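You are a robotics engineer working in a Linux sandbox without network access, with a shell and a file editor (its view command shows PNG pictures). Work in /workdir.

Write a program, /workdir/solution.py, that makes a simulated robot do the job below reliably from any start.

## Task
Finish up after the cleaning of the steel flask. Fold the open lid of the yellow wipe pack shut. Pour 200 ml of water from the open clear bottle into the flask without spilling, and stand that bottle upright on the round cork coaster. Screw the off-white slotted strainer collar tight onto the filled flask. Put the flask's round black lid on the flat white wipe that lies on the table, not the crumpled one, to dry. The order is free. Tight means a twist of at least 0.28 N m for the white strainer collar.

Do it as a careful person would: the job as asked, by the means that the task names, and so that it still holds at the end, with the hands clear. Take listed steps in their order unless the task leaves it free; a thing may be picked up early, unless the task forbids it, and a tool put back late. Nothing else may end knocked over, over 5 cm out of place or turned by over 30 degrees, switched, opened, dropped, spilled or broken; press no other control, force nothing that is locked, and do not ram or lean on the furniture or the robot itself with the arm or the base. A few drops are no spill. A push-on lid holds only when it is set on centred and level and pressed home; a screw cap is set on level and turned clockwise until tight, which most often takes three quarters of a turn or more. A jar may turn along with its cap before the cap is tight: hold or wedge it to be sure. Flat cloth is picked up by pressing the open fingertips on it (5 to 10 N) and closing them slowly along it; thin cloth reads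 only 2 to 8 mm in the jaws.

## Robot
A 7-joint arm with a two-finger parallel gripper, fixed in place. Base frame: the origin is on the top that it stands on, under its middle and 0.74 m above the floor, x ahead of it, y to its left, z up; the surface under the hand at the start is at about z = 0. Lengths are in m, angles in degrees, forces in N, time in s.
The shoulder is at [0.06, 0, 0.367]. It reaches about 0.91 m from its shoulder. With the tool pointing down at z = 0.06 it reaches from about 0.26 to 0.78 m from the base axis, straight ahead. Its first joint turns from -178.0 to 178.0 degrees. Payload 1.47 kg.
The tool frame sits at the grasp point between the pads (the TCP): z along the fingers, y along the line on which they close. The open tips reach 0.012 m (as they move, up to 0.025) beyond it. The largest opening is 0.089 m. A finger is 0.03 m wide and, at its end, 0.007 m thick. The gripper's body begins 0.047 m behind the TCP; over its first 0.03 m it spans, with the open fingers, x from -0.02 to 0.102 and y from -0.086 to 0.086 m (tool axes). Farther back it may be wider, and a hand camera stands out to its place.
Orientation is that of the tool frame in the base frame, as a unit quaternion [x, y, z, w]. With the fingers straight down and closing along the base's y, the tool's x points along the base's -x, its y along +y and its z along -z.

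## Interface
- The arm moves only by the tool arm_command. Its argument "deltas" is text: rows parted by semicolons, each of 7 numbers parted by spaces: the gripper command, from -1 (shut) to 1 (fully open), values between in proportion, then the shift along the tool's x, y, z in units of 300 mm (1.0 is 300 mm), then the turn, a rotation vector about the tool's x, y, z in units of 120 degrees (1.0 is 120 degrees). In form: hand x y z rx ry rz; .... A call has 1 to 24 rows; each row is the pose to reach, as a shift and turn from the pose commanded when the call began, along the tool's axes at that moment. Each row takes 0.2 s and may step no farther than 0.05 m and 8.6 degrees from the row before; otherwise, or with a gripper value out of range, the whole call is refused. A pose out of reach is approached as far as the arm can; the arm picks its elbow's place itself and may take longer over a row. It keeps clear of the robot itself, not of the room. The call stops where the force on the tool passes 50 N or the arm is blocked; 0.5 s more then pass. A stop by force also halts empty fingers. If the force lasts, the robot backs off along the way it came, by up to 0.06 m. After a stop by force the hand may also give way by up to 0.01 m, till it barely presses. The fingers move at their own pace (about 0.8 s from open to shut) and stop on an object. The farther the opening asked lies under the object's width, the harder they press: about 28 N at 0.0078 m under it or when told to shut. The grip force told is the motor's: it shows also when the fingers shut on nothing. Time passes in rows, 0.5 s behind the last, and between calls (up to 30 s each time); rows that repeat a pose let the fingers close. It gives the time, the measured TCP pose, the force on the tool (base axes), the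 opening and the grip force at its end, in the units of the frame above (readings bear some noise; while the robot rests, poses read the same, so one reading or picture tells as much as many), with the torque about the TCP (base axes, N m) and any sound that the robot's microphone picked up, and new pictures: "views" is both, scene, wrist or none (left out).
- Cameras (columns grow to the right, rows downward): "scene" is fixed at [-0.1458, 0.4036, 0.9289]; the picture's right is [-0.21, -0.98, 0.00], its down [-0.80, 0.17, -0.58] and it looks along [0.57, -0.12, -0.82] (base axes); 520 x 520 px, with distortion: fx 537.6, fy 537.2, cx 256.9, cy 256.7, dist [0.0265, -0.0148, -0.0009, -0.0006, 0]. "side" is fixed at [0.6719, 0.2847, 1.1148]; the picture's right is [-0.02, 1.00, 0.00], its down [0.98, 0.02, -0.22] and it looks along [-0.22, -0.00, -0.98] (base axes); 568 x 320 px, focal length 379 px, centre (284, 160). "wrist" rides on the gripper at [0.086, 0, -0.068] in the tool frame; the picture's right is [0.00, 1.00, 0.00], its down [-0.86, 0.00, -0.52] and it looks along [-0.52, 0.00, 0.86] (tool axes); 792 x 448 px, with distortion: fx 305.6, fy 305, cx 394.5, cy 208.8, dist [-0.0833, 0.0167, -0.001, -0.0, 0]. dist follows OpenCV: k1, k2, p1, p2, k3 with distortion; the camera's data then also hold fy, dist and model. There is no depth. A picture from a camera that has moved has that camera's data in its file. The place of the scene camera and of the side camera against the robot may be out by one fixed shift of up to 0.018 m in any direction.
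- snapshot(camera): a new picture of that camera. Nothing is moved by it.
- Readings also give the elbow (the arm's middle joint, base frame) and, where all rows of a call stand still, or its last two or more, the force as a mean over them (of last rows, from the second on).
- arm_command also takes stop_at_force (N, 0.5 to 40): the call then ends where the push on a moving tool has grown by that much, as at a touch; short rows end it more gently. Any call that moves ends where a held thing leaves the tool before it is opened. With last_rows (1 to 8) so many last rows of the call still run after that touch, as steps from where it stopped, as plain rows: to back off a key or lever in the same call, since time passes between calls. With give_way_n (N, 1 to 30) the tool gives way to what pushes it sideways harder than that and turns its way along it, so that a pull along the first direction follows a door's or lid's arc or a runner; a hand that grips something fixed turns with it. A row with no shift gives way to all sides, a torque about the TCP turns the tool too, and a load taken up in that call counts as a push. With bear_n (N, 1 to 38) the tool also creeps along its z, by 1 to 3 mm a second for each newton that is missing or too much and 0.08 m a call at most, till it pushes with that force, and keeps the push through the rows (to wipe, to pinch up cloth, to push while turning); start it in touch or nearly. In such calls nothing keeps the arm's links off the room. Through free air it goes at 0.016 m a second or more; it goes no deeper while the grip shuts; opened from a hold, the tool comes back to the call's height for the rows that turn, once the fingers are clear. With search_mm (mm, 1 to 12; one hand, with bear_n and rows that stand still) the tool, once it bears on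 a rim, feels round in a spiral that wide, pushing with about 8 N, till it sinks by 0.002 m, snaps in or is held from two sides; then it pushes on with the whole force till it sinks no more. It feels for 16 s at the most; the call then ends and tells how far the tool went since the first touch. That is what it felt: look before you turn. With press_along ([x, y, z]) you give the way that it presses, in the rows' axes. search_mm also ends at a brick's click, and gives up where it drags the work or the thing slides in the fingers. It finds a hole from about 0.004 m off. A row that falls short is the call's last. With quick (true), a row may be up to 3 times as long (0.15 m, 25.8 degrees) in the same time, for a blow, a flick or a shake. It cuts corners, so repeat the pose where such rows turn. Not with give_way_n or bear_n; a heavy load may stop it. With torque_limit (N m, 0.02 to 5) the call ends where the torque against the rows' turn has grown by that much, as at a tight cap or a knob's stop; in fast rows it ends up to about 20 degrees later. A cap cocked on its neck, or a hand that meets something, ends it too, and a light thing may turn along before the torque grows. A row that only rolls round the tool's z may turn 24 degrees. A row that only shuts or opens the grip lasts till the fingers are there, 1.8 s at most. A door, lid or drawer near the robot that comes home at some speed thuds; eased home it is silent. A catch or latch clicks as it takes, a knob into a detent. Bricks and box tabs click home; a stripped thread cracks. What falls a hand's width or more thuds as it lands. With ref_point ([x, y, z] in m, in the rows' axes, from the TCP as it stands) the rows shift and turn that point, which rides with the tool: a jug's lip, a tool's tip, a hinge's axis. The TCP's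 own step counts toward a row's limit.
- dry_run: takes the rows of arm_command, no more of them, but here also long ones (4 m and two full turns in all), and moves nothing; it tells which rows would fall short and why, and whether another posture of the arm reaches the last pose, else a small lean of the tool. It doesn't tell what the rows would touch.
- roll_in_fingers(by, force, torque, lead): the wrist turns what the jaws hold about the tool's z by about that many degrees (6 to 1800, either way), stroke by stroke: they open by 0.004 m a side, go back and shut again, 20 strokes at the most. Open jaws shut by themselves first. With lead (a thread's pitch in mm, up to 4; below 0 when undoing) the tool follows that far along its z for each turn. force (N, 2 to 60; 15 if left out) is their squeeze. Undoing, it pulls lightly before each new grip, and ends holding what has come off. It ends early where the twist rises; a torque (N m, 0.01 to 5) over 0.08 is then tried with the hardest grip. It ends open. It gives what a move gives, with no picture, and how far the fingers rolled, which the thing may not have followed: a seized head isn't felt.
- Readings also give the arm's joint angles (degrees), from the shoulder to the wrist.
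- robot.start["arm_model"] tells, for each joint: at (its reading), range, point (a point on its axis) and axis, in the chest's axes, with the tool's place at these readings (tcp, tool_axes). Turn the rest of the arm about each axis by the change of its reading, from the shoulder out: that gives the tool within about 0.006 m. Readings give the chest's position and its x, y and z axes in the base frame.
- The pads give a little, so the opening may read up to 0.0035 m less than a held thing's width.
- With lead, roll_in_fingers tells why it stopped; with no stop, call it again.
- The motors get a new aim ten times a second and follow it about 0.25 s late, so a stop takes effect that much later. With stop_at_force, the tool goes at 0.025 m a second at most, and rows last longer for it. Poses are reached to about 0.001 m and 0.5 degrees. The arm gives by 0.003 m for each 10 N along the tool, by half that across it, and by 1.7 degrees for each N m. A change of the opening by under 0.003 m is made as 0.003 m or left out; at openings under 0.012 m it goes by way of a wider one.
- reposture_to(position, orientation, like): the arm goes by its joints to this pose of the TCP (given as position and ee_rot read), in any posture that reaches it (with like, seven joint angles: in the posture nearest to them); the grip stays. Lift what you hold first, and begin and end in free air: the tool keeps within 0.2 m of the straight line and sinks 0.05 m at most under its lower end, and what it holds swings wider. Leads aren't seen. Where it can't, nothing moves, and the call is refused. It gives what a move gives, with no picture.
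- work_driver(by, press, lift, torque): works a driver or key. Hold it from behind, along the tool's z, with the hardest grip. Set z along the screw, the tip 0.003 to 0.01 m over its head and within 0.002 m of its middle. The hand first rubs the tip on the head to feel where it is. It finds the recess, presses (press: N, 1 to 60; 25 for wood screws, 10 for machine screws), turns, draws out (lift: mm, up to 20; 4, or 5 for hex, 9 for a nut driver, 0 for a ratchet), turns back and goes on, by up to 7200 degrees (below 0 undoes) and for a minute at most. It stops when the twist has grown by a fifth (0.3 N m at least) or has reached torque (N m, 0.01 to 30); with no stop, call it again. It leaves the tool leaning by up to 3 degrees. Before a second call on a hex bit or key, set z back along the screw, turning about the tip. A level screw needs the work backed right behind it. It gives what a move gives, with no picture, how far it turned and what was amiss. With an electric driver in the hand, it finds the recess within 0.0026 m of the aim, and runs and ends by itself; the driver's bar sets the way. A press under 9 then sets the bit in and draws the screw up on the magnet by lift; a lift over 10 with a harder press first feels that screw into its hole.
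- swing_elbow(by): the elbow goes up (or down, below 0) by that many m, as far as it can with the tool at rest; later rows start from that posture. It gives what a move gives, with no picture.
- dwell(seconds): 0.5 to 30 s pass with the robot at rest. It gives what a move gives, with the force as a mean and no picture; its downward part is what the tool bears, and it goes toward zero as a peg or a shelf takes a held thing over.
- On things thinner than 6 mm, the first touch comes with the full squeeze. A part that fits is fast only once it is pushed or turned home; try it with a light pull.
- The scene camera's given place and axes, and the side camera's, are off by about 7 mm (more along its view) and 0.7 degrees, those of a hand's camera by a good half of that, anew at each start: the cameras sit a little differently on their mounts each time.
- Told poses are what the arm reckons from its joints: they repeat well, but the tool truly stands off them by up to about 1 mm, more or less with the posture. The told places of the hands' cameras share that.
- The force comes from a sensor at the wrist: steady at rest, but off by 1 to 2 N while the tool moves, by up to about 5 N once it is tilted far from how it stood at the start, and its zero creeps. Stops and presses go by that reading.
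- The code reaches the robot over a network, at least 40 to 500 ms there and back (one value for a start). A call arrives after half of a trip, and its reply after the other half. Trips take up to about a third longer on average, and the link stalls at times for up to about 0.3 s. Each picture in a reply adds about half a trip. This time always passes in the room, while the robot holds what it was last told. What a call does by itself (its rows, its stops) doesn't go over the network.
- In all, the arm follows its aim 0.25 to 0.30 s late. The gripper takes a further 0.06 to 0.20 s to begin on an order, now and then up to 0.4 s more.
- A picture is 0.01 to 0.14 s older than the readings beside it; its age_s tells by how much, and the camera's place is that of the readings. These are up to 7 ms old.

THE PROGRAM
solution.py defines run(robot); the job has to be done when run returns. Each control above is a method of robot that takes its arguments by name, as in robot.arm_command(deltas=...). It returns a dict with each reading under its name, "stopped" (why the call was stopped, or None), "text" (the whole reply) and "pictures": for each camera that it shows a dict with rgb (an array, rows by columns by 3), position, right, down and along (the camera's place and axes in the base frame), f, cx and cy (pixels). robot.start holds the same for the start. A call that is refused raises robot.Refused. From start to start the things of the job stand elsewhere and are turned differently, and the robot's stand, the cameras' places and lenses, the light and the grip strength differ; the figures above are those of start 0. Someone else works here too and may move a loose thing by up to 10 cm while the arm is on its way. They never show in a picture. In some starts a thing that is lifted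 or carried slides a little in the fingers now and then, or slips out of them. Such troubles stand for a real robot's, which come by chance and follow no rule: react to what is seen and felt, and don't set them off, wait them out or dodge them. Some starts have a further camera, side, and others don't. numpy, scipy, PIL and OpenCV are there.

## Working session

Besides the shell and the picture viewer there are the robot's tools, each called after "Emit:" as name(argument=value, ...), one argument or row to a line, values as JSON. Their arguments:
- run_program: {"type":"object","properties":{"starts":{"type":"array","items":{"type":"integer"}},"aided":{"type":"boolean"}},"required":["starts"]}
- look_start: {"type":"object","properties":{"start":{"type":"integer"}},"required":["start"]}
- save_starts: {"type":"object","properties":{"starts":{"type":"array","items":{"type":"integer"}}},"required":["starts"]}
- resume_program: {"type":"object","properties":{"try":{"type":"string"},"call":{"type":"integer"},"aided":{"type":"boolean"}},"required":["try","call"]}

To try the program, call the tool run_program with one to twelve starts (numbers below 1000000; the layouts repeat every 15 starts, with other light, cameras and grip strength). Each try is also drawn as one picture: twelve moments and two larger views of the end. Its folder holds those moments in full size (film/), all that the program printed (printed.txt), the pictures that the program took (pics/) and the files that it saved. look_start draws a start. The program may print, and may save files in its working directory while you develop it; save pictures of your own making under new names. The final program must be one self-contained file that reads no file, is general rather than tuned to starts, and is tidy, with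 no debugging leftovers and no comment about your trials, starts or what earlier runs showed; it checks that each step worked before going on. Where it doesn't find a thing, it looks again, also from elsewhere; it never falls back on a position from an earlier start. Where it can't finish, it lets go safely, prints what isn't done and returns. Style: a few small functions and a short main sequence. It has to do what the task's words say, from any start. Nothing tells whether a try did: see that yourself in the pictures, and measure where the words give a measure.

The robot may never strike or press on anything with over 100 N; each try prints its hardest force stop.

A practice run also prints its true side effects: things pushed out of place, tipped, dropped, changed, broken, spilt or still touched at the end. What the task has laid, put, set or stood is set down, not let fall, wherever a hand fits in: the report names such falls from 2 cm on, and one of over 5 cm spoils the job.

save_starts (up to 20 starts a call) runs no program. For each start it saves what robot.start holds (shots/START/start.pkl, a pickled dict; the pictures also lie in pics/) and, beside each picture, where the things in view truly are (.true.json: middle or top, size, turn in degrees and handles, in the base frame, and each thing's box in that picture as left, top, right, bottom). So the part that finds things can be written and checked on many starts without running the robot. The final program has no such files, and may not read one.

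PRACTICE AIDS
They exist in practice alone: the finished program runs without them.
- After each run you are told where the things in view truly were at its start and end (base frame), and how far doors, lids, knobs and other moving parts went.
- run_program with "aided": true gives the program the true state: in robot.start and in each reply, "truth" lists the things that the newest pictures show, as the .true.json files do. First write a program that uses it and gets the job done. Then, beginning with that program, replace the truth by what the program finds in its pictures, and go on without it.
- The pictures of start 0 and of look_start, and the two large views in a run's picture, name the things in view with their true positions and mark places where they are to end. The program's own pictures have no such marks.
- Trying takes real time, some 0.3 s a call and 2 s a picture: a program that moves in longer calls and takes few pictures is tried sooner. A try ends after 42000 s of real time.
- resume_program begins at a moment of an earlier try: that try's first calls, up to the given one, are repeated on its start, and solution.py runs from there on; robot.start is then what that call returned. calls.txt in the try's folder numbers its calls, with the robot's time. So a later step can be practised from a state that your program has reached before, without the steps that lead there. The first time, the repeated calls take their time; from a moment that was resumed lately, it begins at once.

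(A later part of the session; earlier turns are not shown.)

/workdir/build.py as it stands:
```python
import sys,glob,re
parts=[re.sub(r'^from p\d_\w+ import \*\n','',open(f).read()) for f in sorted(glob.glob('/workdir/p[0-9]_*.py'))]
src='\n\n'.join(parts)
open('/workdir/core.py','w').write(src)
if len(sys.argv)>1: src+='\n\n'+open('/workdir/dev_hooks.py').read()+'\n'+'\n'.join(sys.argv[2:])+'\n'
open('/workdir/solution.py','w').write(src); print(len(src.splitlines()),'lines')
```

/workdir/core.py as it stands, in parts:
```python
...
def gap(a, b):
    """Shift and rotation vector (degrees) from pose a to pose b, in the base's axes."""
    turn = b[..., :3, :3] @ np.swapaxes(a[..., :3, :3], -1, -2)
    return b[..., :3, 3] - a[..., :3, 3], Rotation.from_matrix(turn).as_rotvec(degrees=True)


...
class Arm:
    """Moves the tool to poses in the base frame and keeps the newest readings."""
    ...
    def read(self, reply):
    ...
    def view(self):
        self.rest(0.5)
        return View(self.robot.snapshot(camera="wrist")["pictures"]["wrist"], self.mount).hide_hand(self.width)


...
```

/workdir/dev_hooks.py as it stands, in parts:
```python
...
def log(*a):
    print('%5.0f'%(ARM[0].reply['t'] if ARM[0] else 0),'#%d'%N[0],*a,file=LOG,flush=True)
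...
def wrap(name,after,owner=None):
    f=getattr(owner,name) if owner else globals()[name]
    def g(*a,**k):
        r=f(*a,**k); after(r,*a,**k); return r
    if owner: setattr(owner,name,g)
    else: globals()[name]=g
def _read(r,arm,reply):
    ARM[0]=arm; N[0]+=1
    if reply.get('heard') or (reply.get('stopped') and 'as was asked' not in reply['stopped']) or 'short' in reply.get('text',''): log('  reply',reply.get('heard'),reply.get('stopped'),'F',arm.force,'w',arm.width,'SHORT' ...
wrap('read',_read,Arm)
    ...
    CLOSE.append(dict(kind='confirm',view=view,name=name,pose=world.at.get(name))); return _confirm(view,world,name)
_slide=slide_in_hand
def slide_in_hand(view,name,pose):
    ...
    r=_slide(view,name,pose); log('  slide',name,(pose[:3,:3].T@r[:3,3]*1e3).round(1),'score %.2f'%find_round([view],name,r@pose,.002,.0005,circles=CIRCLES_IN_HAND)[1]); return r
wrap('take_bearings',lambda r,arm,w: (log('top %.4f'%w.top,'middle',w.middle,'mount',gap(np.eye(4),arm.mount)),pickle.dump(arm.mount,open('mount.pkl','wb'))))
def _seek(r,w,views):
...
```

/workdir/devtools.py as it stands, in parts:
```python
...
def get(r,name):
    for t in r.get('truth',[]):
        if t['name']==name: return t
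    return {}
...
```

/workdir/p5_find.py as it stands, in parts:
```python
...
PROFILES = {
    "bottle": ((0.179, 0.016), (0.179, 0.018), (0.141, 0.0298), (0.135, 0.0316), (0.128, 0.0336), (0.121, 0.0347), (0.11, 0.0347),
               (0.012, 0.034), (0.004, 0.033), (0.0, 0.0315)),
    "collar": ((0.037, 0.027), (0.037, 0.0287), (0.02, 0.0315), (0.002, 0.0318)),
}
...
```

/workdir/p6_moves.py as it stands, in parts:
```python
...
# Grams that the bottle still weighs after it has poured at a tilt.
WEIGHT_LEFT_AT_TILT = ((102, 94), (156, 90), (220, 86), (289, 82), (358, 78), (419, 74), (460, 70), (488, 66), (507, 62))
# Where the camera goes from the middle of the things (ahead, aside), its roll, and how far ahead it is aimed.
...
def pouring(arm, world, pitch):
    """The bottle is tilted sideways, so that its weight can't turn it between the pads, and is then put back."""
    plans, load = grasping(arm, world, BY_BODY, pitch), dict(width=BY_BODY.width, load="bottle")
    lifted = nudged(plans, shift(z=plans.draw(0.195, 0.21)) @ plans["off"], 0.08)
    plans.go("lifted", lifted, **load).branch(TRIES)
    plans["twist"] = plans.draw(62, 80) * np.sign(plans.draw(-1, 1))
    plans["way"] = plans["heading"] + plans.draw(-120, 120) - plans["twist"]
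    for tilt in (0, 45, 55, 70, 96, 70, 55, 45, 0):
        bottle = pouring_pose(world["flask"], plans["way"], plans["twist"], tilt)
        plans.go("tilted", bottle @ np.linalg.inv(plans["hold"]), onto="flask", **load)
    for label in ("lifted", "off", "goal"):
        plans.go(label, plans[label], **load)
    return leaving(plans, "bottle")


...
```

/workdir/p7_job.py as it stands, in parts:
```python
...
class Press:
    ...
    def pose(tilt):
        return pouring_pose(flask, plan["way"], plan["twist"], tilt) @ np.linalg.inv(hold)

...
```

```bash
cd /workdir && python3 - <<'E'
import re
s=open('p6_moves.py').read()
s=s.replace("WEIGHT_LEFT_AT_TILT = ((102, 94), (156, 90), (220, 86), (289, 82), (358, 78), (419, 74), (460, 70), (488, 66), (507, 62))",
"WEIGHT_LEFT_AT_TILT = ((68, 98), (82, 96), (104, 94), (156, 90), (220, 86), (289, 82), (358, 78), (419, 74), (460, 70), (507, 62))")
s=s.replace("for tilt in (0, 45, 55, 70, 96, 70, 55, 45, 0):","for tilt in (0, 45, 55, 70, 98, 70, 55, 45, 0):")
open('p6_moves.py','w').write(s)
s=open('dev_hooks.py').read()
a=s.index("_slide=slide_in_hand"); b=s.index("wrap('take_bearings'")
s=s[:a]+'''_held=find_held
def find_held(view,name,pose):
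    CLOSE.append(dict(kind='slide',view=copy(view),name=name,pose=pose)); CLOSE[-1]['view'].clear=view.clear.copy()
    r,sc=_held(view,name,pose); m,t=gap(np.eye(4),np.linalg.inv(pose)@r); top=(np.linalg.inv(pose)@r@(0,0,PROFILES[name][0][0],1))[:3]-(0,0,PROFILES[name][0][0])
    log('  slide',name,'foot',(m*1e3).round(1),'top',(top*1e3).round(1),'swing %.1f'%t[1],'score %.2f'%sc,'tilt %.2f'%np.degrees(np.arccos(r[2,2].clip(-1,1)))); HOLD[0]=np.linalg.inv(ARM[0].pose)@r; return r,sc
HOLD=[None]
_rest=Arm.rest
def rest(arm,seconds):
    r=_rest(arm,seconds)
    if seconds==6.0:
        log('  pour end: tilt by hold %.2f'%np.degrees(np.arccos((arm.pose@HOLD[0])[2,2])),'T',arm.torque,'F',arm.force)
    return r
Arm.rest=rest
'''+s[b:]
s=s.replace("'SHORT' if 'short' in reply.get('text','') else '')","('SHORT '+reply['text'][max(0,reply['text'].index('short')-100):][:260].replace('\\n',' ')) if 'short' in reply.get('text','') else '')")
open('dev_hooks.py','w').write(s)
E
(python3 t_plan.py 0 1 2 3 4 5 6 7 > v/plan_a.txt 2>&1 &) ; timeout 570 python3 t_plan.py 8 9 10 11 12 13 14 > v/plan_b.txt 2>&1; cat v/plan_a.txt v/plan_b.txt
```

```text
0: fold 0:462c1.3 3s | pour 24:389c3.5 31:405c4.6 16:392c3.7 15s | coaster 90:297c0.6 6s | lid 90:F88 86:445c5.1 82:471c4.8 77:479c3.3 70:468c2.6 28s | collar 90:482c4.4 80:456c2.4 13s | screw 0:487c0.6 2s | 
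1: fold 0:495c3.1 2s | pour 24:186c2.7 5s | coaster 90:F88 65:F88 45:481c2.2 18s | lid 90:454c1.7 6s | collar 90:446c2.8 3s | screw 0:446c0.6 2s | 
2: fold 0:308c3.2 2s | pour 24:440c3.4 31:440c4.6 16:426c2.8 21s | coaster 90:F88 65:F88 45:F88 32:F88 20:461c3.9 30s | lid 90:426c1.5 6s | collar 90:F56 80:451c6.4 70:390c6.0 60:301c5.6 6s | screw 0:394c1.0 1s | 
3: fold 0:445c1.3 2s | pour 24:390c3.1 31:396c4.3 16:385c2.9 14s | coaster 90:442c0.4 9s | lid 90:F56 86:446c7.5 82:445c7.6 77:F56 70:F56 60:F56 7s | collar 90:495c0.5 7s | screw 0:492c0.6 2s | 
4: fold 0:480c0.9 3s | pour 24:347c4.6 31:372c4.9 16:340c5.5 14s | coaster 90:363c0.7 6s | lid 90:F56 86:412c7.2 82:453c6.0 77:448c5.0 70:440c3.7 60:461c4.0 22s | collar 90:F56 80:476c3.8 70:468c3.9 60:472c3.6 17s | screw 0:496c0.6 1s | 
5: fold 0:462c1.4 2s | pour 24:379c3.5 31:388c4.5 16:400c4.0 14s | coaster 90:124c4.4 65:251c1.9 13s | lid 90:F88 86:442c6.7 82:449c5.9 77:447c5.8 70:443c5.2 60:465c5.3 21s | collar 90:497c0.9 6s | screw 0:496c0.6 2s | 
6: fold 0:488c3.1 2s | pour 24:356c2.7 5s | coaster 90:F88 65:F88 45:464c2.4 14s | lid 90:459c2.3 6s | collar 90:441c4.2 80:481c4.1 70:480c3.6 60:488c3.1 10s | screw 0:439c1.0 1s | 
7: fold 0:351c3.1 2s | pour 24:413c3.5 31:420c4.7 16:404c3.0 20s | 8: fold 0:487c3.0 3s | pour 24:436c3.1 31:440c4.3 16:422c2.4 18s | coaster 90:F88 65:F88 45:F88 32:466c5.8 20:F47 36s | lid 90:471c2.0 6s | MOVE :476c0.4 12s | [-0.16 -0.1 ] collar 90:453c3.4 80:465c3.0 70:488c2.2 9s | screw 0:428c0.6 2s | 
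9: fold 0:370c3.4 2s | pour 24:397c2.7 6s | coaster 90:F88 65:F88 45:F88 32:449c2.6 23s | lid 90:340c1.5 6s | collar 90:379c5.0 80:372c3.3 70:293c2.8 8s | screw 0:360c0.9 1s | 
10: fold 0:489c3.2 2s | pour 24:248c2.8 6s | coaster 90:F88 65:F88 45:466c2.2 15s | lid 90:458c1.3 7s | collar 90:F47 80:462c2.3 5s | screw 0:397c1.0 1s | 
11: fold 0:463c0.9 2s | pour 24:329c5.4 31:297c6.1 16:330c5.5 14s | coaster 90:348c0.7 7s | lid 90:381c3.3 86:443c4.6 82:445c4.3 77:441c3.7 70:474c2.9 23s | collar 90:492c4.6 80:486c2.8 11s | screw 0:492c0.7 1s | 
12: fold 0:457c1.2 2s | pour 24:402c3.9 31:396c5.1 16:369c3.8 15s | coaster 90:372c0.5 7s | lid 90:F88 86:462c5.1 82:476c4.7 77:481c3.5 70:479c2.6 26s | collar 90:472c3.5 80:438c2.0 12s | screw 0:474c0.8 1s | 
13: fold 0:470c0.9 2s | pour 24:460c7.4 31:462c8.9 16:456c7.7 15s | coaster 90:193c3.8 65:221c1.6 12s | lid 90:F56 86:443c5.2 82:445c5.5 77:440c4.1 70:371c3.3 60:322c3.9 20s | collar 90:496c0.6 6s | screw 0:498c0.6 1s | 
14: fold 0:447c1.4 2s | pour 24:415c3.1 31:431c4.5 16:423c2.6 14s | coaster 90:312c0.7 6s | lid 90:F88 86:F88 82:F88 77:443c3.6 70:446c2.7 20s | collar 90:498c0.7 6s | screw 0:497c0.6 2s | 
```

```bash
cd /workdir && sleep 60; cat v/plan_a.txt | tail -1; python3 build.py dev && python3 -c "
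import ast;ast.parse(open('solution.py').read())" && cd /tmp && python3 -c "
import sys; sys.path.insert(0,'/workdir'); import solution; print('ok')"
```

```text
7: fold 0:351c3.1 2s | pour 24:413c3.5 31:420c4.7 16:404c3.0 20s | coaster 90:F88 65:F88 45:F88 32:453c4.0 20:439c5.0 28s | lid 90:463c1.4 6s | MOVE :358c0.4 11s | [-0.04  0.02] collar 90:F47 80:469c0.9 5s | screw 0:422c1.0 1s | 
1410 lines
ok
```

Emit:
run_program(
  starts=[62,68,71,73],
)

```text
start 62: the program ran to its end; ended at 936 s after 612 calls; force stops 0; side effects: none; picture: runs/027_start62/film.png
truly, at the start (base frame, m): wipe pack lid middle [0.561, -0.419, 0.345], turned to 115.0 degrees (shut 0.0, open 150.0); water bottle middle [0.537, -0.075, 0.36], turned 134.0 degrees; steel flask middle [0.598, -0.142, 0.377], turned -136.0 degrees; coaster middle [0.94, -0.048, 0.273], turned 169.0 degrees; black flask lid middle [0.458, -0.211, 0.283], turned -110.0 degrees; folded wipe middle [0.362, -0.085, 0.271], its own corners [[0.362, 0.006, 0.27], [0.454, -0.131, 0.27], [0.398, -0.157, 0.27], [0.361, -0.001, 0.271]], 63% lying open; battery cover middle [0.459, 0.125, 0.303], turned -30.0 degrees; flat remote volume down key middle [0.418, 0.159, 0.284], slid to -0.0 (shut 0.0, open 0.001); flat remote control middle [0.454, 0.114, 0.277], turned -37.0 degrees; rounded remote control middle [0.5, 0.101, 0.295], turned -30.0 degrees
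truly, at the end (base frame, m): wipe pack lid middle [0.523, -0.403, 0.32], turned to -0.0 degrees (shut 0.0, open 150.0); water bottle middle [0.942, -0.049, 0.366], turned 175.0 degrees; steel flask middle [0.6, -0.143, 0.377], turned -162.0 degrees; coaster middle [0.94, -0.048, 0.273], turned 169.0 degrees; black flask lid middle [0.369, -0.082, 0.283], turned 12.0 degrees; folded wipe middle [0.364, -0.084, 0.27], its own corners [[0.366, 0.007, 0.27], [0.455, -0.132, 0.27], [0.398, -0.157, 0.27], [0.365, 0.0, 0.271]], 64% lying open; white strainer collar middle [0.6, -0.143, 0.484], turned 88.0 degrees; blue bottle cap middle [0.704, -0.052, 0.429], turned -45.0 degrees; used toothpick middle [0.351, -0.212, 0.271], turned -69.0 degrees; crumpled wipe middle [0.349, -0.291, 0.278], its own corners [[0.286, -0.26, 0.275], [0.326, -0.34, 0.28], [0.419, -0.33, 0.279], [0.301, -0.221, 0.273]], 51% lying open
truly, parts that move: wipe pack lid turns from 0 (shut) to 150 (open) degrees: 115 at the start, -0 to 115 on the way, -0 at the end; flat remote volume down key slides from 0 (shut) to 1 (open) mm: -0 at the start, -0 to -0 on the way, -0 at the end; flat remote power key slides from 0 (shut) to 1 (open) mm: -0 at the start, -0 to -0 on the way, -0 at the end; flat remote number three key slides from 0 (shut) to 1 (open) mm: -0 at the start, -0 to -0 on the way, -0 at the end; flat remote number six key slides from 0 (shut) to 1 (open) mm: -0 at the start, -0 to -0 on the way, -0 at the end; flat remote number nine key slides from 0 (shut) to 1 (open) mm: -0 at the start, -0 to -0 on the way, -0 at the end; flat remote brighter key slides from 0 (shut) to 1 (open) mm: -0 at the start, -0 to -0 on the way, -0 at the end; flat remote channel up key slides from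 0 (shut) to 1 (open) mm: -0 at the start, -0 to -0 on the way, -0 at the end
poured 203 of 344
twist 0.37

start 68: the program ran to its end; ended at 4087 s after 2137 calls; force stops 0; side effects: flask tipped; water bottle tipped; spilled 130 ml or g; spilled 47 ml, which were soaked up; flask was pushed out of place; something was spilt; picture: runs/027_start68/film.png
truly, at the start (base frame, m): wipe pack lid middle [0.693, 0.1, 0.345], turned to 115.0 degrees (shut 0.0, open 150.0); water bottle middle [0.435, 0.315, 0.36], turned -179.0 degrees; steel flask middle [0.665, 0.411, 0.377], turned 172.0 degrees; coaster middle [0.808, 0.434, 0.273], turned 77.0 degrees; black flask lid middle [0.506, 0.155, 0.283], turned 94.0 degrees; folded wipe middle [0.316, 0.196, 0.271], its own corners [[0.252, 0.261, 0.27], [0.414, 0.228, 0.27], [0.392, 0.17, 0.27], [0.256, 0.255, 0.271]], 63% lying open; battery cover middle [0.236, 0.413, 0.303], turned 15.0 degrees
truly, at the end (base frame, m): wipe pack lid middle [0.655, 0.085, 0.32], turned to -0.0 degrees (shut 0.0, open 150.0); water bottle middle [0.942, 0.473, 0.304], turned 106.0 degrees; steel flask middle [0.623, 0.731, 0.303], turned -56.0 degrees; coaster middle [0.808, 0.434, 0.273], turned 77.0 degrees; black flask lid middle [0.318, 0.201, 0.283], turned 65.0 degrees; folded wipe middle [0.316, 0.197, 0.27], its own corners [[0.249, 0.259, 0.27], [0.412, 0.233, 0.27], [0.393, 0.174, 0.27], [0.254, 0.254, 0.271]], 63% lying open; fresh wipe middle [0.653, 0.084, 0.294], its own corners [[0.599, 0.138, 0.293], [0.651, 0.008, 0.293], [0.687, 0.022, 0.294], [0.634, 0.152, 0.294]], 43% lying open; wet wipe pack middle [0.656, 0.085, 0.296], turned -68.0 degrees; crumpled wipe middle [0.452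, 0.041, 0.278], its own corners [[0.386, 0.018, 0.275], [0.471, -0.01, 0.28], [0.53, 0.063, 0.279], [0.369, 0.056, 0.273]], 51% lying open
truly, parts that move: wipe pack lid turns from 0 (shut) to 150 (open) degrees: 115 at the start, -0 to 115 on the way, -0 at the end; flat remote brighter key slides from 0 (shut) to 1 (open) mm: -0 at the start, -0 to -0 on the way, -0 at the end; flat remote number nine key slides from 0 (shut) to 1 (open) mm: -0 at the start, -0 to -0 on the way, -0 at the end; flat remote number six key slides from 0 (shut) to 1 (open) mm: -0 at the start, -0 to -0 on the way, -0 at the end; flat remote number three key slides from 0 (shut) to 1 (open) mm: -0 at the start, -0 to -0 on the way, -0 at the end; flat remote power key slides from 0 (shut) to 1 (open) mm: -0 at the start, -0 to -0 on the way, -0 at the end; flat remote number two key slides from 0 (shut) to 1 (open) mm: -0 at the start, -0 to -0 on the way, -0 at the end; flat remote channel up key slides from 0 (shut) to 1 (open) mm: -0 at the start, -0 to -0 on the way, -0 at the end
poured 227 of 364
Trouble (put the black lid on the flat wipe): the thing slipped out of the fingers
Trouble (set the collar on the flask): the thing slipped out of the fingers
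Trouble (stand the bottle on the coaster): found no clear way
Trouble (stand the bottle on the coaster): found no clear way
Trouble (stand the bottle on the coaster): found no clear way
Trouble (stand the bottle on the coaster): found no clear way
Trouble (set the collar on the flask): the flask is not where it was
Trouble (set the collar on the flask): the flask is not where it was
Trouble (set the collar on the flask): the flask is not where it was
Trouble (set the collar on the flask): the flask is not where it was
Trouble (screw the collar tight): the closed flask was not found
Trouble (screw the collar tight): the closed flask was not found
Trouble (screw the collar tight): the closed flask was not found
Trouble (screw the collar tight): the closed flask was not found
Trouble (screw the collar tight): the closed flask was not found
Trouble (put the flask back): found no clear way
Trouble (put the flask back): found no clear way
Trouble (put the flask back): found no clear way
Trouble (put the flask back): found no clear way
Trouble (put the flask back): found no clear way
Not done: stand the bottle on the coaster
Not done: set the collar on the flask
Not done: screw the collar tight
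Not done: put the flask back

start 71: the program ran to its end; ended at 946 s after 628 calls; force stops 1, the hardest at 109 N; side effects: none; picture: runs/027_start71/film.png
truly, at the start (base frame, m): wipe pack lid middle [0.571, 0.419, 0.075], turned to 115.0 degrees (shut 0.0, open 150.0); water bottle middle [0.504, -0.012, 0.09], turned 137.0 degrees; steel flask middle [0.556, 0.165, 0.107], turned -161.0 degrees; coaster middle [0.145, 0.342, 0.003], turned -129.0 degrees; black flask lid middle [0.67, 0.235, 0.013], turned -75.0 degrees; folded wipe middle [0.769, 0.085, 0.001], its own corners [[0.769, -0.006, 0.0], [0.677, 0.131, 0.0], [0.734, 0.157, 0.0], [0.77, 0.001, 0.001]], 63% lying open; blue bottle cap middle [0.428, 0.052, 0.159], turned 135.0 degrees; frosted bottle middle [0.428, 0.052, 0.082], turned 135.0 degrees; white bottle cap middle [0.41, -0.085, 0.009], turned 135.0 degrees
truly, at the end (base frame, m): wipe pack lid middle [0.608, 0.403, 0.05], turned to -0.0 degrees (shut 0.0, open 150.0); water bottle middle [0.145, 0.339, 0.096], turned -100.0 degrees; steel flask middle [0.553, 0.165, 0.107], turned -167.0 degrees; coaster middle [0.145, 0.342, 0.003], turned -129.0 degrees; black flask lid middle [0.765, 0.081, 0.013], turned -114.0 degrees; folded wipe middle [0.77, 0.085, 0.0], its own corners [[0.769, -0.006, 0.0], [0.678, 0.131, 0.0], [0.735, 0.157, 0.0], [0.77, 0.001, 0.001]], 63% lying open; blue bottle cap middle [0.428, 0.052, 0.159], turned 135.0 degrees; white strainer collar middle [0.553, 0.165, 0.214], turned -9.0 degrees; frosted bottle middle [0.428, 0.052, 0.082], turned 135.0 degrees; white bottle cap middle [0.41, -0.085, 0.009], turned 135.0 degrees; new toothpick middle [0.294, -0.107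, 0.002], turned 155.0 degrees; new toothpick middle [0.291, -0.111, 0.002], turned 156.0 degrees; new toothpick middle [0.291, -0.117, 0.002], turned 155.0 degrees; new toothpick middle [0.287, -0.121, 0.002], turned 154.0 degrees; toothpick tray middle [0.286, -0.124, 0.005], turned 155.0 degrees; new toothpick middle [0.284, -0.126, 0.002], turned 156.0 degrees
truly, parts that move: wipe pack lid turns from 0 (shut) to 150 (open) degrees: 115 at the start, -0 to 115 on the way, -0 at the end; flat remote number three key slides from 0 (shut) to 1 (open) mm: -0 at the start, -0 to -0 on the way, -0 at the end; flat remote number six key slides from 0 (shut) to 1 (open) mm: -0 at the start, -0 to -0 on the way, -0 at the end; flat remote number nine key slides from 0 (shut) to 1 (open) mm: -0 at the start, -0 to -0 on the way, -0 at the end; flat remote brighter key slides from 0 (shut) to 1 (open) mm: -0 at the start, -0 to -0 on the way, -0 at the end; flat remote power key slides from 0 (shut) to 1 (open) mm: -0 at the start, -0 to -0 on the way, -0 at the end
poured 193 of 379
twist 0.36

start 73: the program ran to its end; ended at 1218 s after 844 calls; force stops 0; side effects: none; picture: runs/027_start73/film.png
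truly, at the start (base frame, m): wipe pack lid middle [0.535, 0.454, 0.075], turned to 115.0 degrees (shut 0.0, open 150.0); water bottle middle [0.468, 0.143, 0.09], turned 111.0 degrees; steel flask middle [0.557, 0.204, 0.107], turned -129.0 degrees; coaster middle [0.033, 0.301, 0.003], turned -112.0 degrees; black flask lid middle [0.644, 0.274, 0.013], turned 140.0 degrees; folded wipe middle [0.734, 0.12, 0.001], its own corners [[0.734, 0.029, 0.0], [0.642, 0.166, 0.0], [0.698, 0.192, 0.0], [0.735, 0.036, 0.001]], 63% lying open; blue bottle cap middle [0.392, 0.087, 0.159], turned 135.0 degrees
truly, at the end (base frame, m): wipe pack lid middle [0.573, 0.438, 0.05], turned to -0.0 degrees (shut 0.0, open 150.0); water bottle middle [0.033, 0.3, 0.096], turned -141.0 degrees; steel flask middle [0.554, 0.206, 0.107], turned -167.0 degrees; coaster middle [0.033, 0.301, 0.003], turned -112.0 degrees; black flask lid middle [0.728, 0.118, 0.013], turned 4.0 degrees; folded wipe middle [0.735, 0.121, 0.0], its own corners [[0.734, 0.03, 0.0], [0.644, 0.168, 0.0], [0.7, 0.194, 0.0], [0.734, 0.038, 0.001]], 63% lying open; white strainer collar middle [0.554, 0.206, 0.214], turned -98.0 degrees; blue bottle cap middle [0.392, 0.087, 0.159], turned 135.0 degrees; frosted bottle middle [0.392, 0.087, 0.082], turned 135.0 degrees; steel cup middle [0.327, 0.359, 0.026], turned 135.0 degrees
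truly, parts that move: wipe pack lid turns from 0 (shut) to 150 (open) degrees: 115 at the start, -0 to 115 on the way, -0 at the end; flat remote power key slides from 0 (shut) to 1 (open) mm: -0 at the start, -0 to -0 on the way, -0 at the end; flat remote number three key slides from 0 (shut) to 1 (open) mm: -0 at the start, -0 to -0 on the way, -0 at the end; flat remote number six key slides from 0 (shut) to 1 (open) mm: -0 at the start, -0 to -0 on the way, -0 at the end; flat remote number nine key slides from 0 (shut) to 1 (open) mm: -0 at the start, -0 to -0 on the way, -0 at the end; flat remote brighter key slides from 0 (shut) to 1 (open) mm: -0 at the start, -0 to -0 on the way, -0 at the end
poured 214 of 349
twist 0.38
```

```bash
cd /workdir; grep -v "  find\|  pack" runs/027_start71/log.txt | cut -c1-260 | head -60
```

```text
    3 #3   reply None the force on the tool passed its limit at 109 N (the readings are from after the stop); the commanded pose is now the measured one F [ 0.6 -0.8 -0.1] w 0.0888 
    4 #4   reply None the arm was blocked; the commanded pose is now the measured one F [ 0.6 -0.2  0.1] w 0.0888 
   35 #31 seen {'bottle': [0.5048, -0.0133], 'capped bottle': [0.4288, 0.0521], 'coaster': [0.1475, 0.3407], 'collar': [0.4679, 0.198], 'cup': [0.3621, 0.3225], 'flask': [0.5571, 0.1644], 'lid': [0.6712, 0.2353], 'pack': [0.6086, 0.402], 'wipe': [0.7655, 0.082
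   35 #31 top 0.0011 middle [0.501 0.198 0.001] mount (array([-0.008,  0.001, -0.   ]), array([-0.001,  0.251, -0.148]))
   89 #63 seen {'bottle': [0.5049, -0.0121], 'capped bottle': [0.4281, 0.0519], 'coaster': [0.1472, 0.3406], 'collar': [0.4677, 0.1979], 'cup': [0.362, 0.3231], 'flask': [0.5569, 0.1648], 'lid': [0.671, 0.2352], 'pack': [0.6087, 0.4017], 'wipe': [0.7649, 0.082
   89 #63 top 0.0010 middle [0.501 0.198 0.001] mount (array([-0.008,  0.001, -0.   ]), array([ 0.014,  0.239, -0.143]))
  139 #93 seen {'bottle': [0.5049, -0.0121], 'capped bottle': [0.4281, 0.0521], 'coaster': [0.1473, 0.3403], 'collar': [0.4676, 0.1976], 'cup': [0.3644, 0.3241], 'flask': [0.5569, 0.1648], 'lid': [0.6708, 0.235], 'pack': [0.6086, 0.4015], 'wipe': [0.7652, 0.08
  139 #93 STEP fold the wipe pack's lid shut
  150 #95 plan n 473 cost 0.4 pitch 90 q [40. 16.  1. 96. -1. 62.  9.] real 181
  172 #110   touch True dz -6.1 z 0.0794 F [-0.4 -0.2  1.1]
  173 #111    press 8 0 j7 4 [0.6292, 0.3954, 0.0786] F [-1.6 -1.5  5.5] Tz 0.00 
  175 #112    press 12 0 j7 4 [0.6291, 0.3953, 0.0781] F [-1.5 -0.6  9.6] Tz -0.02 
  176 #113    press 16 0 j7 4 [0.6291, 0.3953, 0.0778] F [-2.4 -1.8 14.7] Tz 0.00 
  178 #114   reply click None F [ 0.35 -0.03 15.92] w 0.0 
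  178 #114    press 20 0 j7 4 [0.6292, 0.3953, 0.0757] F [ 0.4 -0.2 15.9] Tz 0.00 
  179 #115    press 0.0 0 j7 4 [0.6282, 0.3947, 0.0759] F [1.9 0.8 6.4] Tz 0.00 
  180 #116    press 0.0 0 j7 4 [0.6281, 0.3946, 0.076] F [ 0.8 -0.   2.7] Tz 0.00 
  182 #117    press 0.0 0 j7 4 [0.6278, 0.3946, 0.076] F [-0.2 -0.4  0.8] Tz -0.01 
  227 #152 seen {'bottle': [0.5049, -0.0123], 'capped bottle': [0.4282, 0.052], 'coaster': [0.1472, 0.3404], 'collar': [0.4677, 0.1976], 'cup': [0.3621, 0.323], 'flask': [0.5571, 0.1647], 'lid': [0.6709, 0.2349], 'pack': [0.6095, 0.4005], 'wipe': [0.7649, 0.08
  227 #152 STEP pour 200 ml into the flask
  246 #153 plan n 310 cost 5.4 pitch 24 q [ -28.  -14.   -2.  148.   72.   74. -131.] real 315
  278 #179   touch True dz 1.0 z 0.1089 F [ 0.5 -0.2 -3.3]
  304 #202   touch True dz 0.3 z 0.1082 F [ 0.3 -0.1 -3.2]
  331 #225   touch True dz 0.8 z 0.1087 F [ 0.3 -0.1 -3.2]
  340 #233 WEIGHT 379.5
  340 #233 TIP from 379.5 to 179.5 tilt 88.53 twist 64
  344 #235   took bottle w 0.0645
  352 #240   slide bottle foot [  8.4   0.1 -27.7] top [ -5.9   0.1 -28.3] swing -4.6 score 0.39 tilt 42.63
  358 #245   slide bottle foot [-2.   0.4 -0.7] top [ 0.6  0.4 -0.7] swing 0.8 score 0.43 tilt 74.25
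  375 #249   pour end: tilt by hold 88.77 T [-0.04 -0.24 -0.01] F [ 0.02 -0.41 -1.07]
  392 #257   touch True dz -1.0 z 0.1361 F [ 0.4  0.4 -0.1]
  418 #280   touch True dz 0.1 z 0.1087 F [ 0.  -0.8  1.3]
  445 #303   touch True dz 1.3 z 0.1099 F [-0.3 -0.1  0.7]
  472 #326   touch True dz 0.5 z 0.1091 F [0.1 0.  0.9]
  480 #334 WEIGHT 186.8
  528 #370 seen {'bottle': [0.5077, -0.0097], 'capped bottle': [0.4281, 0.052], 'coaster': [0.1473, 0.3404], 'collar': [0.4676, 0.1977], 'cup': [0.3645, 0.3243], 'flask': [0.557, 0.165], 'lid': [0.6709, 0.235], 'pack': [0.6094, 0.4006], 'wipe': [0.765, 0.0822]
  528 #370 STEP stand the bottle on the coaster
  545 #373 plan n 309 cost 0.9 pitch 90 q [ -2.  -1.  -1. 108.   5.  75.  55.] real 1494
  556 #380   took bottle w 0.0357
  571 #388   touch True dz -0.4 z 0.1856 F [-0.1  0.3  0.6]
  615 #422 seen {'bottle': [0.1457, 0.3387], 'capped bottle': [0.4282, 0.0521], 'coaster': [0.1478, 0.3399], 'collar': [0.4677, 0.1976], 'cup': [0.3645, 0.324], 'flask': [0.5571, 0.1648], 'lid': [0.671, 0.235], 'pack': [0.6094, 0.4006], 'wipe': [0.7653, 0.0818
  615 #422 STEP put the black lid on the flat wipe
  626 #423 plan n 426 cost 2.0 pitch 90 q [  3.  40.  23.  65.  -1.  70. -61.] real 1608
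  637 #430   took lid w 0.072
  649 #436   touch True dz 0.8 z 0.0233 F [0.  0.4 0.7]
  695 #471 seen {'bottle': [0.1455, 0.3382], 'capped bottle': [0.4282, 0.052], 'coaster': [0.1476, 0.3401], 'collar': [0.4677, 0.1978], 'cup': [0.3621, 0.3231], 'flask': [0.5576, 0.1643], 'lid': [0.7659, 0.0803], 'pack': [0.6097, 0.4003], 'wipe': [0.7648, 0.08
  695 #471 STEP set the collar on the flask
  718 #475 plan n 478 cost 2.5 pitch 80 q [ 23. -42.   4. 152.  -2.  71.  98.] real 1743
  729 #482   took collar w 0.0619
  736 #487   slide collar foot [-1.4 -0.3 -0.8] top [-2.6 -0.3 -0.8] swing -1.9 score 0.52 tilt 1.78
  743 #491   touch True dz 0.7 z 0.2314 F [-0.8  0.3  0.9]
  786 #526 seen {'bottle': [0.1454, 0.339], 'capped bottle': [0.428, 0.0522], 'closed flask': [0.5556, 0.1658], 'coaster': [0.1476, 0.3401], 'cup': [0.3618, 0.3233], 'lid': [0.7659, 0.0804], 'pack': [0.6096, 0.4005], 'wipe': [0.7629, 0.0793]} flap 0 views [500
  786 #526 STEP screw the collar tight
  795 #528 plan n 498 cost 0.7 pitch 90 q [ 19.  -5.  -0. 109.   2.  85.  11.] real 1835
  808 #536   touch True dz 1.6 z 0.1928 F [-0.9 -0.2  1.2]
  810 #537    press 18.0 0 j7 -143 [0.5545, 0.1659, 0.1928] F [-1.3 -0.9 12.4] Tz 0.00 
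  811 #538    press 18.0 0 j7 -143 [0.5546, 0.166, 0.1928] F [-4.  -1.1 19.4] Tz -0.03 
  813 #539    press 18.0 0 j7 -143 [0.5545, 0.166, 0.1928] F [-1.  -0.6 17. ] Tz 0.00 
  815 #540    press 18.0 24.0 j7 -120 [0.5543, 0.1658, 0.1925] F [-1.6 -1.2 16.7] Tz 0.05 
  817 #541    press 18.0 24.0 j7 -98 [0.5542, 0.1659, 0.1922] F [-1.3 -0.1 17.6] Tz 0.04 
```

```bash
cd /workdir && grep -v "  find\|  pack\|press" runs/027_start68/log.txt | cut -c1-330 | head -90
```

```text
   52 #32 seen {'bottle': [0.436, 0.3157], 'capped bottle': [0.5359, 0.4608], 'coaster': [0.8088, 0.4337], 'collar': [0.6103, 0.3304], 'cup': [0.7734, 0.3149], 'flask': [0.6654, 0.4109], 'lid': [0.5059, 0.1553], 'pack': [0.6547, 0.0855], 'wipe': [0.3182, 0.2012]} flap 115 views [8, 12, 17, 23, 28, 32] real 61
   52 #32 top 0.2706 middle [0.59  0.301 0.271] mount (array([-0.005,  0.003,  0.001]), array([ 0.078, -0.013,  0.121]))
  115 #62 seen {'bottle': [0.4359, 0.3153], 'capped bottle': [0.5355, 0.4611], 'coaster': [0.8089, 0.4337], 'collar': [0.6108, 0.3302], 'cup': [0.7734, 0.3151], 'flask': [0.6659, 0.4112], 'lid': [0.5056, 0.1552], 'pack': [0.6547, 0.086], 'wipe': [0.3179, 0.2013]} flap 115 views [38, 42, 47, 53, 58, 62] real 131
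  115 #62 top 0.2705 middle [0.59  0.301 0.271] mount (array([-0.005,  0.004,  0.001]), array([ 0.108, -0.02 ,  0.129]))
  178 #92 seen {'bottle': [0.436, 0.3155], 'capped bottle': [0.5357, 0.4609], 'coaster': [0.8088, 0.4337], 'collar': [0.6106, 0.3302], 'cup': [0.7734, 0.3151], 'flask': [0.6658, 0.4112], 'lid': [0.5056, 0.1555], 'pack': [0.6547, 0.0861], 'wipe': [0.318, 0.2014]} flap 115 views [68, 72, 77, 83, 88, 92] real 191
  178 #92 STEP fold the wipe pack's lid shut
  188 #94 plan n 492 cost 2.3 pitch 71 q [ -3.  -1.  -4.  78.  20.  66. -31.] real 202
  216 #109   touch True dz -1.1 z 0.3521 F [-0.7 -0.3  0.7]
  222 #112   reply click None F [ 1.51  0.31 10.12] w 0.0 
  275 #146 seen {'bottle': [0.4359, 0.3154], 'capped bottle': [0.5355, 0.4611], 'coaster': [0.8089, 0.4336], 'collar': [0.6091, 0.3296], 'cup': [0.7735, 0.315], 'flask': [0.6658, 0.4109], 'lid': [0.5056, 0.1554], 'pack': [0.6561, 0.0865], 'wipe': [0.3182, 0.2014]} flap 0 views [124, 128, 132, 137, 142, 146] real 302
  275 #146 STEP pour 200 ml into the flask
  298 #147 plan n 380 cost 2.4 pitch 16 q [   2.  -10.  -11.  104.   65.  116. -104.] real 333
  339 #173   touch True dz 0.7 z 0.3775 F [ 0.7 -0.9 -2.9]
  373 #196   touch True dz 11.4 z 0.3882 F [ 1.  -0.7 -3.1]
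  408 #219   touch True dz 1.0 z 0.3778 F [ 0.7 -0.6 -3.4]
  420 #227 WEIGHT 363.6
  420 #227 TIP from 363.6 to 163.6 tilt 89.53 twist -63
  424 #229   took bottle w 0.0645
  434 #234   slide bottle foot [ 0.7 -0.7  0.6] top [ 3.  -0.7  0.6] swing 0.7 score 0.37 tilt 45.28
  442 #239   slide bottle foot [ 1.2  0.2 -0.5] top [-1.2  0.2 -0.5] swing -0.8 score 0.38 tilt 74.87
  461 #243   pour end: tilt by hold 89.10 T [ 0.14 -0.06  0.12] F [ 0.61 -0.71 -2.9 ]
  482 #252   touch True dz 6.9 z 0.3832 F [ 1.2 -0.4  0.2]
  517 #275   touch True dz -0.3 z 0.3760 F [ 1.4 -0.7 -0.3]
  552 #298   touch True dz -0.1 z 0.3762 F [ 1.1 -0.8 -0.3]
  587 #321   touch True dz 0.4 z 0.3767 F [ 1.3 -0.8  0.1]
  599 #329 WEIGHT 178.6
  599 #329 TIP from 163.6 to 148.6 tilt 90.57 twist -63
  603 #331   took bottle w 0.064
  614 #336   slide bottle foot [-1.  -0.9  0.6] top [-1.8 -0.9  0.6] swing -0.3 score 0.38 tilt 44.83
  622 #341   slide bottle foot [-0.1 -0.3 -0.8] top [-0.2 -0.3 -0.8] swing -0.1 score 0.35 tilt 87.05
  635 #344   pour end: tilt by hold 90.52 T [ 0.16 -0.1   0.15] F [ 0.26 -1.12 -2.57]
  654 #352   touch True dz 3.3 z 0.3796 F [ 0.9 -1.1  0.1]
  689 #375   touch True dz -0.2 z 0.3759 F [ 1.2 -0.9 -0.3]
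  724 #398   touch True dz 0.3 z 0.3764 F [ 1.2 -0.9 -0.4]
  758 #421   touch True dz -0.1 z 0.3760 F [ 1.4 -0.7 -0.2]
  770 #429 WEIGHT 136.7
  820 #460 seen {'bottle': [0.4301, 0.3292], 'capped bottle': [0.5355, 0.4612], 'coaster': [0.8087, 0.4337], 'collar': [0.6097, 0.3295], 'cup': [0.7735, 0.3151], 'flask': [0.6657, 0.4107], 'lid': [0.5056, 0.1553], 'pack': [0.6562, 0.0864], 'wipe': [0.3177, 0.2014]} flap 0 views [438, 442, 446, 451, 456, 460] real 2243
  820 #460 STEP stand the bottle on the coaster
  853 #461 plan n 464 cost 5.3 pitch 32 q [ 11. -22. -12. 107.  62. 107. -92.] real 2301
  866 #468   took bottle w 0.0352
  884 #476   touch True dz 3.7 z 0.4624 F [ 0.4 -0.7 -0.7]
  943 #510 seen {'bottle': [0.8102, 0.4351], 'capped bottle': [0.5356, 0.461], 'coaster': [0.8087, 0.4338], 'collar': [0.6091, 0.329], 'cup': [0.7735, 0.3149], 'flask': [0.6658, 0.4108], 'lid': [0.5055, 0.1551], 'pack': [0.6563, 0.0865], 'wipe': [0.3183, 0.2012]} flap 0 views [486, 490, 495, 501, 506, 510] real 2391
  943 #510 STEP put the black lid on the flat wipe
  956 #511 plan n 482 cost 1.8 pitch 90 q [  17.  -19.    0.   82.   -4.  113. -137.] real 2408
  970 #518   took lid w 0.0724
  973 #519   reply None stopped in row 8: the held thing left the tool; the commanded pose is now the measured one F [ 0.7 -0.5  0.2] w 0.0077 
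  973 #519 TROUBLE the thing slipped out of the fingers ['lid_to_wipe:1216', 'carry:1085', 'go:384']
 1035 #552 seen {'bottle': [0.8098, 0.4348], 'capped bottle': [0.5356, 0.4609], 'coaster': [0.8086, 0.4333], 'collar': [0.6091, 0.3296], 'cup': [0.7733, 0.3151], 'flask': [0.6658, 0.4105], 'lid': [0.4403, 0.249], 'pack': [0.6562, 0.0866], 'wipe': [0.3177, 0.2015]} flap 0 views [529, 533, 537, 543, 548, 552] real 2496
 1035 #552 STEP put the black lid on the flat wipe
 1049 #553 plan n 465 cost 1.4 pitch 90 q [  34.    0.    2.   73.   -5.  102. -135.] real 2514
 1062 #560   took lid w 0.0728
 1074 #566   touch True dz 0.1 z 0.2921 F [ 0.8 -0.2  1.2]
 1136 #601 seen {'bottle': [0.8097, 0.4347], 'capped bottle': [0.5356, 0.461], 'coaster': [0.8085, 0.4337], 'collar': [0.6091, 0.3295], 'cup': [0.7734, 0.3151], 'flask': [0.6659, 0.4105], 'lid': [0.3194, 0.2012], 'pack': [0.6562, 0.0866], 'wipe': [0.3208, 0.204]} flap 0 views [577, 581, 586, 592, 597, 601] real 2611
 1136 #601 STEP set the collar on the flask
 1153 #602 plan n 485 cost 0.5 pitch 20 q [   3.   17.   -3.   84.   91.   85. -101.] real 2633
 1166 #609   took flask w 0.064
 1168 #610   reply None stopped in row 6: the held thing left the tool; the commanded pose is now the measured one F [ 0.9 -1.  -0.3] w 0.0255 
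 1168 #610 TROUBLE the thing slipped out of the fingers ['seat_collar:1246', 'fetched_flask:1225', 'carry:1085', 'go:384']
 1220 #641 seen {'capped bottle': [0.5356, 0.4613], 'coaster': [0.8073, 0.4333], 'collar': [0.6091, 0.3297], 'cup': [0.7735, 0.3147], 'lid': [0.3191, 0.201], 'pack': [0.6561, 0.0864], 'wipe': [0.3204, 0.2038]} flap 0 views [617, 621, 626, 632, 637, 641] real 3312
 1274 #666 seen {'capped bottle': [0.5356, 0.4613], 'coaster': [0.8073, 0.4333], 'collar': [0.6091, 0.3297], 'cup': [0.7735, 0.3147], 'lid': [0.3191, 0.201], 'pack': [0.6561, 0.0864], 'wipe': [0.3204, 0.2038]} flap 0 views [647, 652, 658, 662, 666] real 3527
 1316 #688 seen {'capped bottle': [0.5356, 0.4613], 'coaster': [0.8073, 0.4333], 'collar': [0.6091, 0.3297], 'cup': [0.7735, 0.3147], 'flask': [0.3721, 0.1599], 'lid': [0.3191, 0.201], 'pack': [0.6561, 0.0864], 'wipe': [0.3204, 0.2038]} flap 0 views [672, 676, 681, 688] real 3706
 1316 #688 STEP stand the bottle on the coaster
 1316 #688 TROUBLE found no clear way ['bottle_to_coaster:1212', 'carry:1082', 'cheapest:325']
 1369 #718 seen {'capped bottle': [0.5354, 0.461], 'coaster': [0.8072, 0.4333], 'collar': [0.6092, 0.3295], 'cup': [0.7733, 0.315], 'lid': [0.3191, 0.201], 'pack': [0.6561, 0.0867], 'wipe': [0.3204, 0.2034]} flap 0 views [694, 698, 703, 709, 714, 718] real 3899
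 1420 #743 seen {'capped bottle': [0.5354, 0.461], 'coaster': [0.8072, 0.4333], 'collar': [0.6092, 0.3295], 'cup': [0.7733, 0.315], 'lid': [0.3191, 0.201], 'pack': [0.6561, 0.0867], 'wipe': [0.3204, 0.2034]} flap 0 views [724, 729, 735, 739, 743] real 4039
 1461 #765 seen {'capped bottle': [0.5354, 0.461], 'coaster': [0.8072, 0.4333], 'collar': [0.6092, 0.3295], 'cup': [0.7733, 0.315], 'flask': [0.3709, 0.1578], 'lid': [0.3191, 0.201], 'pack': [0.6561, 0.0867], 'wipe': [0.3204, 0.2034]} flap 0 views [749, 753, 758, 765] real 4144
 1461 #765 STEP stand the bottle on the coaster
 1461 #765 TROUBLE found no clear way ['bottle_to_coaster:1212', 'carry:1082', 'cheapest:325']
 1512 #795 seen {'capped bottle': [0.5356, 0.4612], 'coaster': [0.8072, 0.4335], 'collar': [0.6095, 0.3302], 'cup': [0.7734, 0.3151], 'lid': [0.3193, 0.2011], 'pack': [0.6563, 0.0866], 'wipe': [0.3204, 0.2035]} flap 0 views [771, 775, 780, 786, 791, 795] real 4273
 1565 #821 seen {'capped bottle': [0.5356, 0.4612], 'coaster': [0.8072, 0.4335], 'collar': [0.6095, 0.3302], 'cup': [0.7734, 0.3151], 'lid': [0.3193, 0.2011], 'pack': [0.6563, 0.0866], 'wipe': [0.3204, 0.2035]} flap 0 views [801, 806, 812, 817, 821] real 4377
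 1606 #843 seen {'capped bottle': [0.5356, 0.4612], 'coaster': [0.8072, 0.4335], 'collar': [0.6095, 0.3302], 'cup': [0.7734, 0.3151], 'flask': [0.3707, 0.1581], 'lid': [0.3193, 0.2011], 'pack': [0.6563, 0.0866], 'wipe': [0.3204, 0.2035]} flap 0 views [827, 831, 836, 843] real 4457
 1606 #843 STEP stand the bottle on the coaster
 1606 #843 TROUBLE found no clear way ['bottle_to_coaster:1212', 'carry:1082', 'cheapest:325']
 1650 #871 seen {'capped bottle': [0.5354, 0.4612], 'coaster': [0.8071, 0.4333], 'collar': [0.6093, 0.3297], 'cup': [0.7733, 0.315], 'lid': [0.3194, 0.201], 'pack': [0.6562, 0.0867], 'wipe': [0.3203, 0.2032]} flap 0 views [849, 853, 857, 862, 867, 871] real 4650
 1701 #896 seen {'capped bottle': [0.5354, 0.4612], 'coaster': [0.8071, 0.4333], 'collar': [0.6093, 0.3297], 'cup': [0.7733, 0.315], 'lid': [0.3194, 0.201], 'pack': [0.6562, 0.0867], 'wipe': [0.3203, 0.2032]} flap 0 views [877, 882, 888, 892, 896] real 4746
 1734 #915 seen {'capped bottle': [0.5354, 0.4612], 'coaster': [0.8071, 0.4333], 'collar': [0.6093, 0.3297], 'cup': [0.7733, 0.315], 'flask': [0.3715, 0.1605], 'lid': [0.3194, 0.201], 'pack': [0.6562, 0.0867], 'wipe': [0.3203, 0.2032]} flap 0 views [902, 906, 910, 915] real 4809
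 1734 #915 STEP stand the bottle on the coaster
 1734 #915 TROUBLE found no clear way ['bottle_to_coaster:1212', 'carry:1082', 'cheapest:325']
 1786 #945 seen {'capped bottle': [0.5356, 0.4611], 'coaster': [0.8074, 0.4334], 'collar': [0.6093, 0.3298], 'cup': [0.7735, 0.3148], 'lid': [0.3193, 0.201], 'pack': [0.6562, 0.0866], 'wipe': [0.3202, 0.2032]} flap 0 views [921, 925, 930, 936, 941, 945] real 4920
 1836 #970 seen {'capped bottle': [0.5356, 0.4611], 'coaster': [0.8074, 0.4334], 'collar': [0.6093, 0.3298], 'cup': [0.7735, 0.3148], 'lid': [0.3193, 0.201], 'pack': [0.6562, 0.0866], 'wipe': [0.3202, 0.2032]} flap 0 views [951, 956, 962, 966, 970] real 5020
 1876 #992 seen {'capped bottle': [0.5356, 0.4611], 'coaster': [0.8074, 0.4334], 'collar': [0.6093, 0.3298], 'cup': [0.7735, 0.3148], 'flask': [0.3719, 0.1599], 'lid': [0.3193, 0.201], 'pack': [0.6562, 0.0866], 'wipe': [0.3202, 0.2032]} flap 0 views [976, 980, 985, 992] real 5106
 1876 #992 STEP set the collar on the flask
 1887 #993 plan n 477 cost 0.6 pitch 90 q [ 21.  13.   2.  63.  16.  83. -39.] real 5128
 1901 #1000   took collar w 0.0636
 1910 #1005   slide collar foot [-1.2 -0.3 -0. ] top [-1.4 -0.3 -0. ] swing -0.3 score 0.47 tilt 0.34
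 1910 #1005 TROUBLE the flask is not where it was ['seat_collar:1247', 'carry:1089', 'confirm:1362', 'confirm:1016']
 1922 #1009   touch True dz -0.3 z 0.2972 F [ 0.7 -1.5  0.1]
 1980 #1042 seen {'capped bottle': [0.5355, 0.4612], 'coaster': [0.8074, 0.4333], 'collar': [0.6088, 0.3301], 'cup': [0.7733, 0.315], 'lid': [0.3193, 0.201], 'pack': [0.6563, 0.0866], 'wipe': [0.32, 0.2027]} flap 0 views [1018, 1022, 1027, 1033, 1038, 1042] real 5366
 2030 #1067 seen {'capped bottle': [0.5355, 0.4612], 'coaster': [0.8074, 0.4333], 'collar': [0.6088, 0.3301], 'cup': [0.7733, 0.315], 'lid': [0.3193, 0.201], 'pack': [0.6563, 0.0866], 'wipe': [0.32, 0.2027]} flap 0 views [1048, 1053, 1059, 1063, 1067] real 5473
 2070 #1089 seen {'capped bottle': [0.5355, 0.4612], 'coaster': [0.8074, 0.4333], 'collar': [0.6088, 0.3301], 'cup': [0.7733, 0.315], 'flask': [0.3703, 0.1599], 'lid': [0.3193, 0.201], 'pack': [0.6563, 0.0866], 'wipe': [0.32, 0.2027]} flap 0 views [1073, 1077, 1082, 1089] real 5552
```

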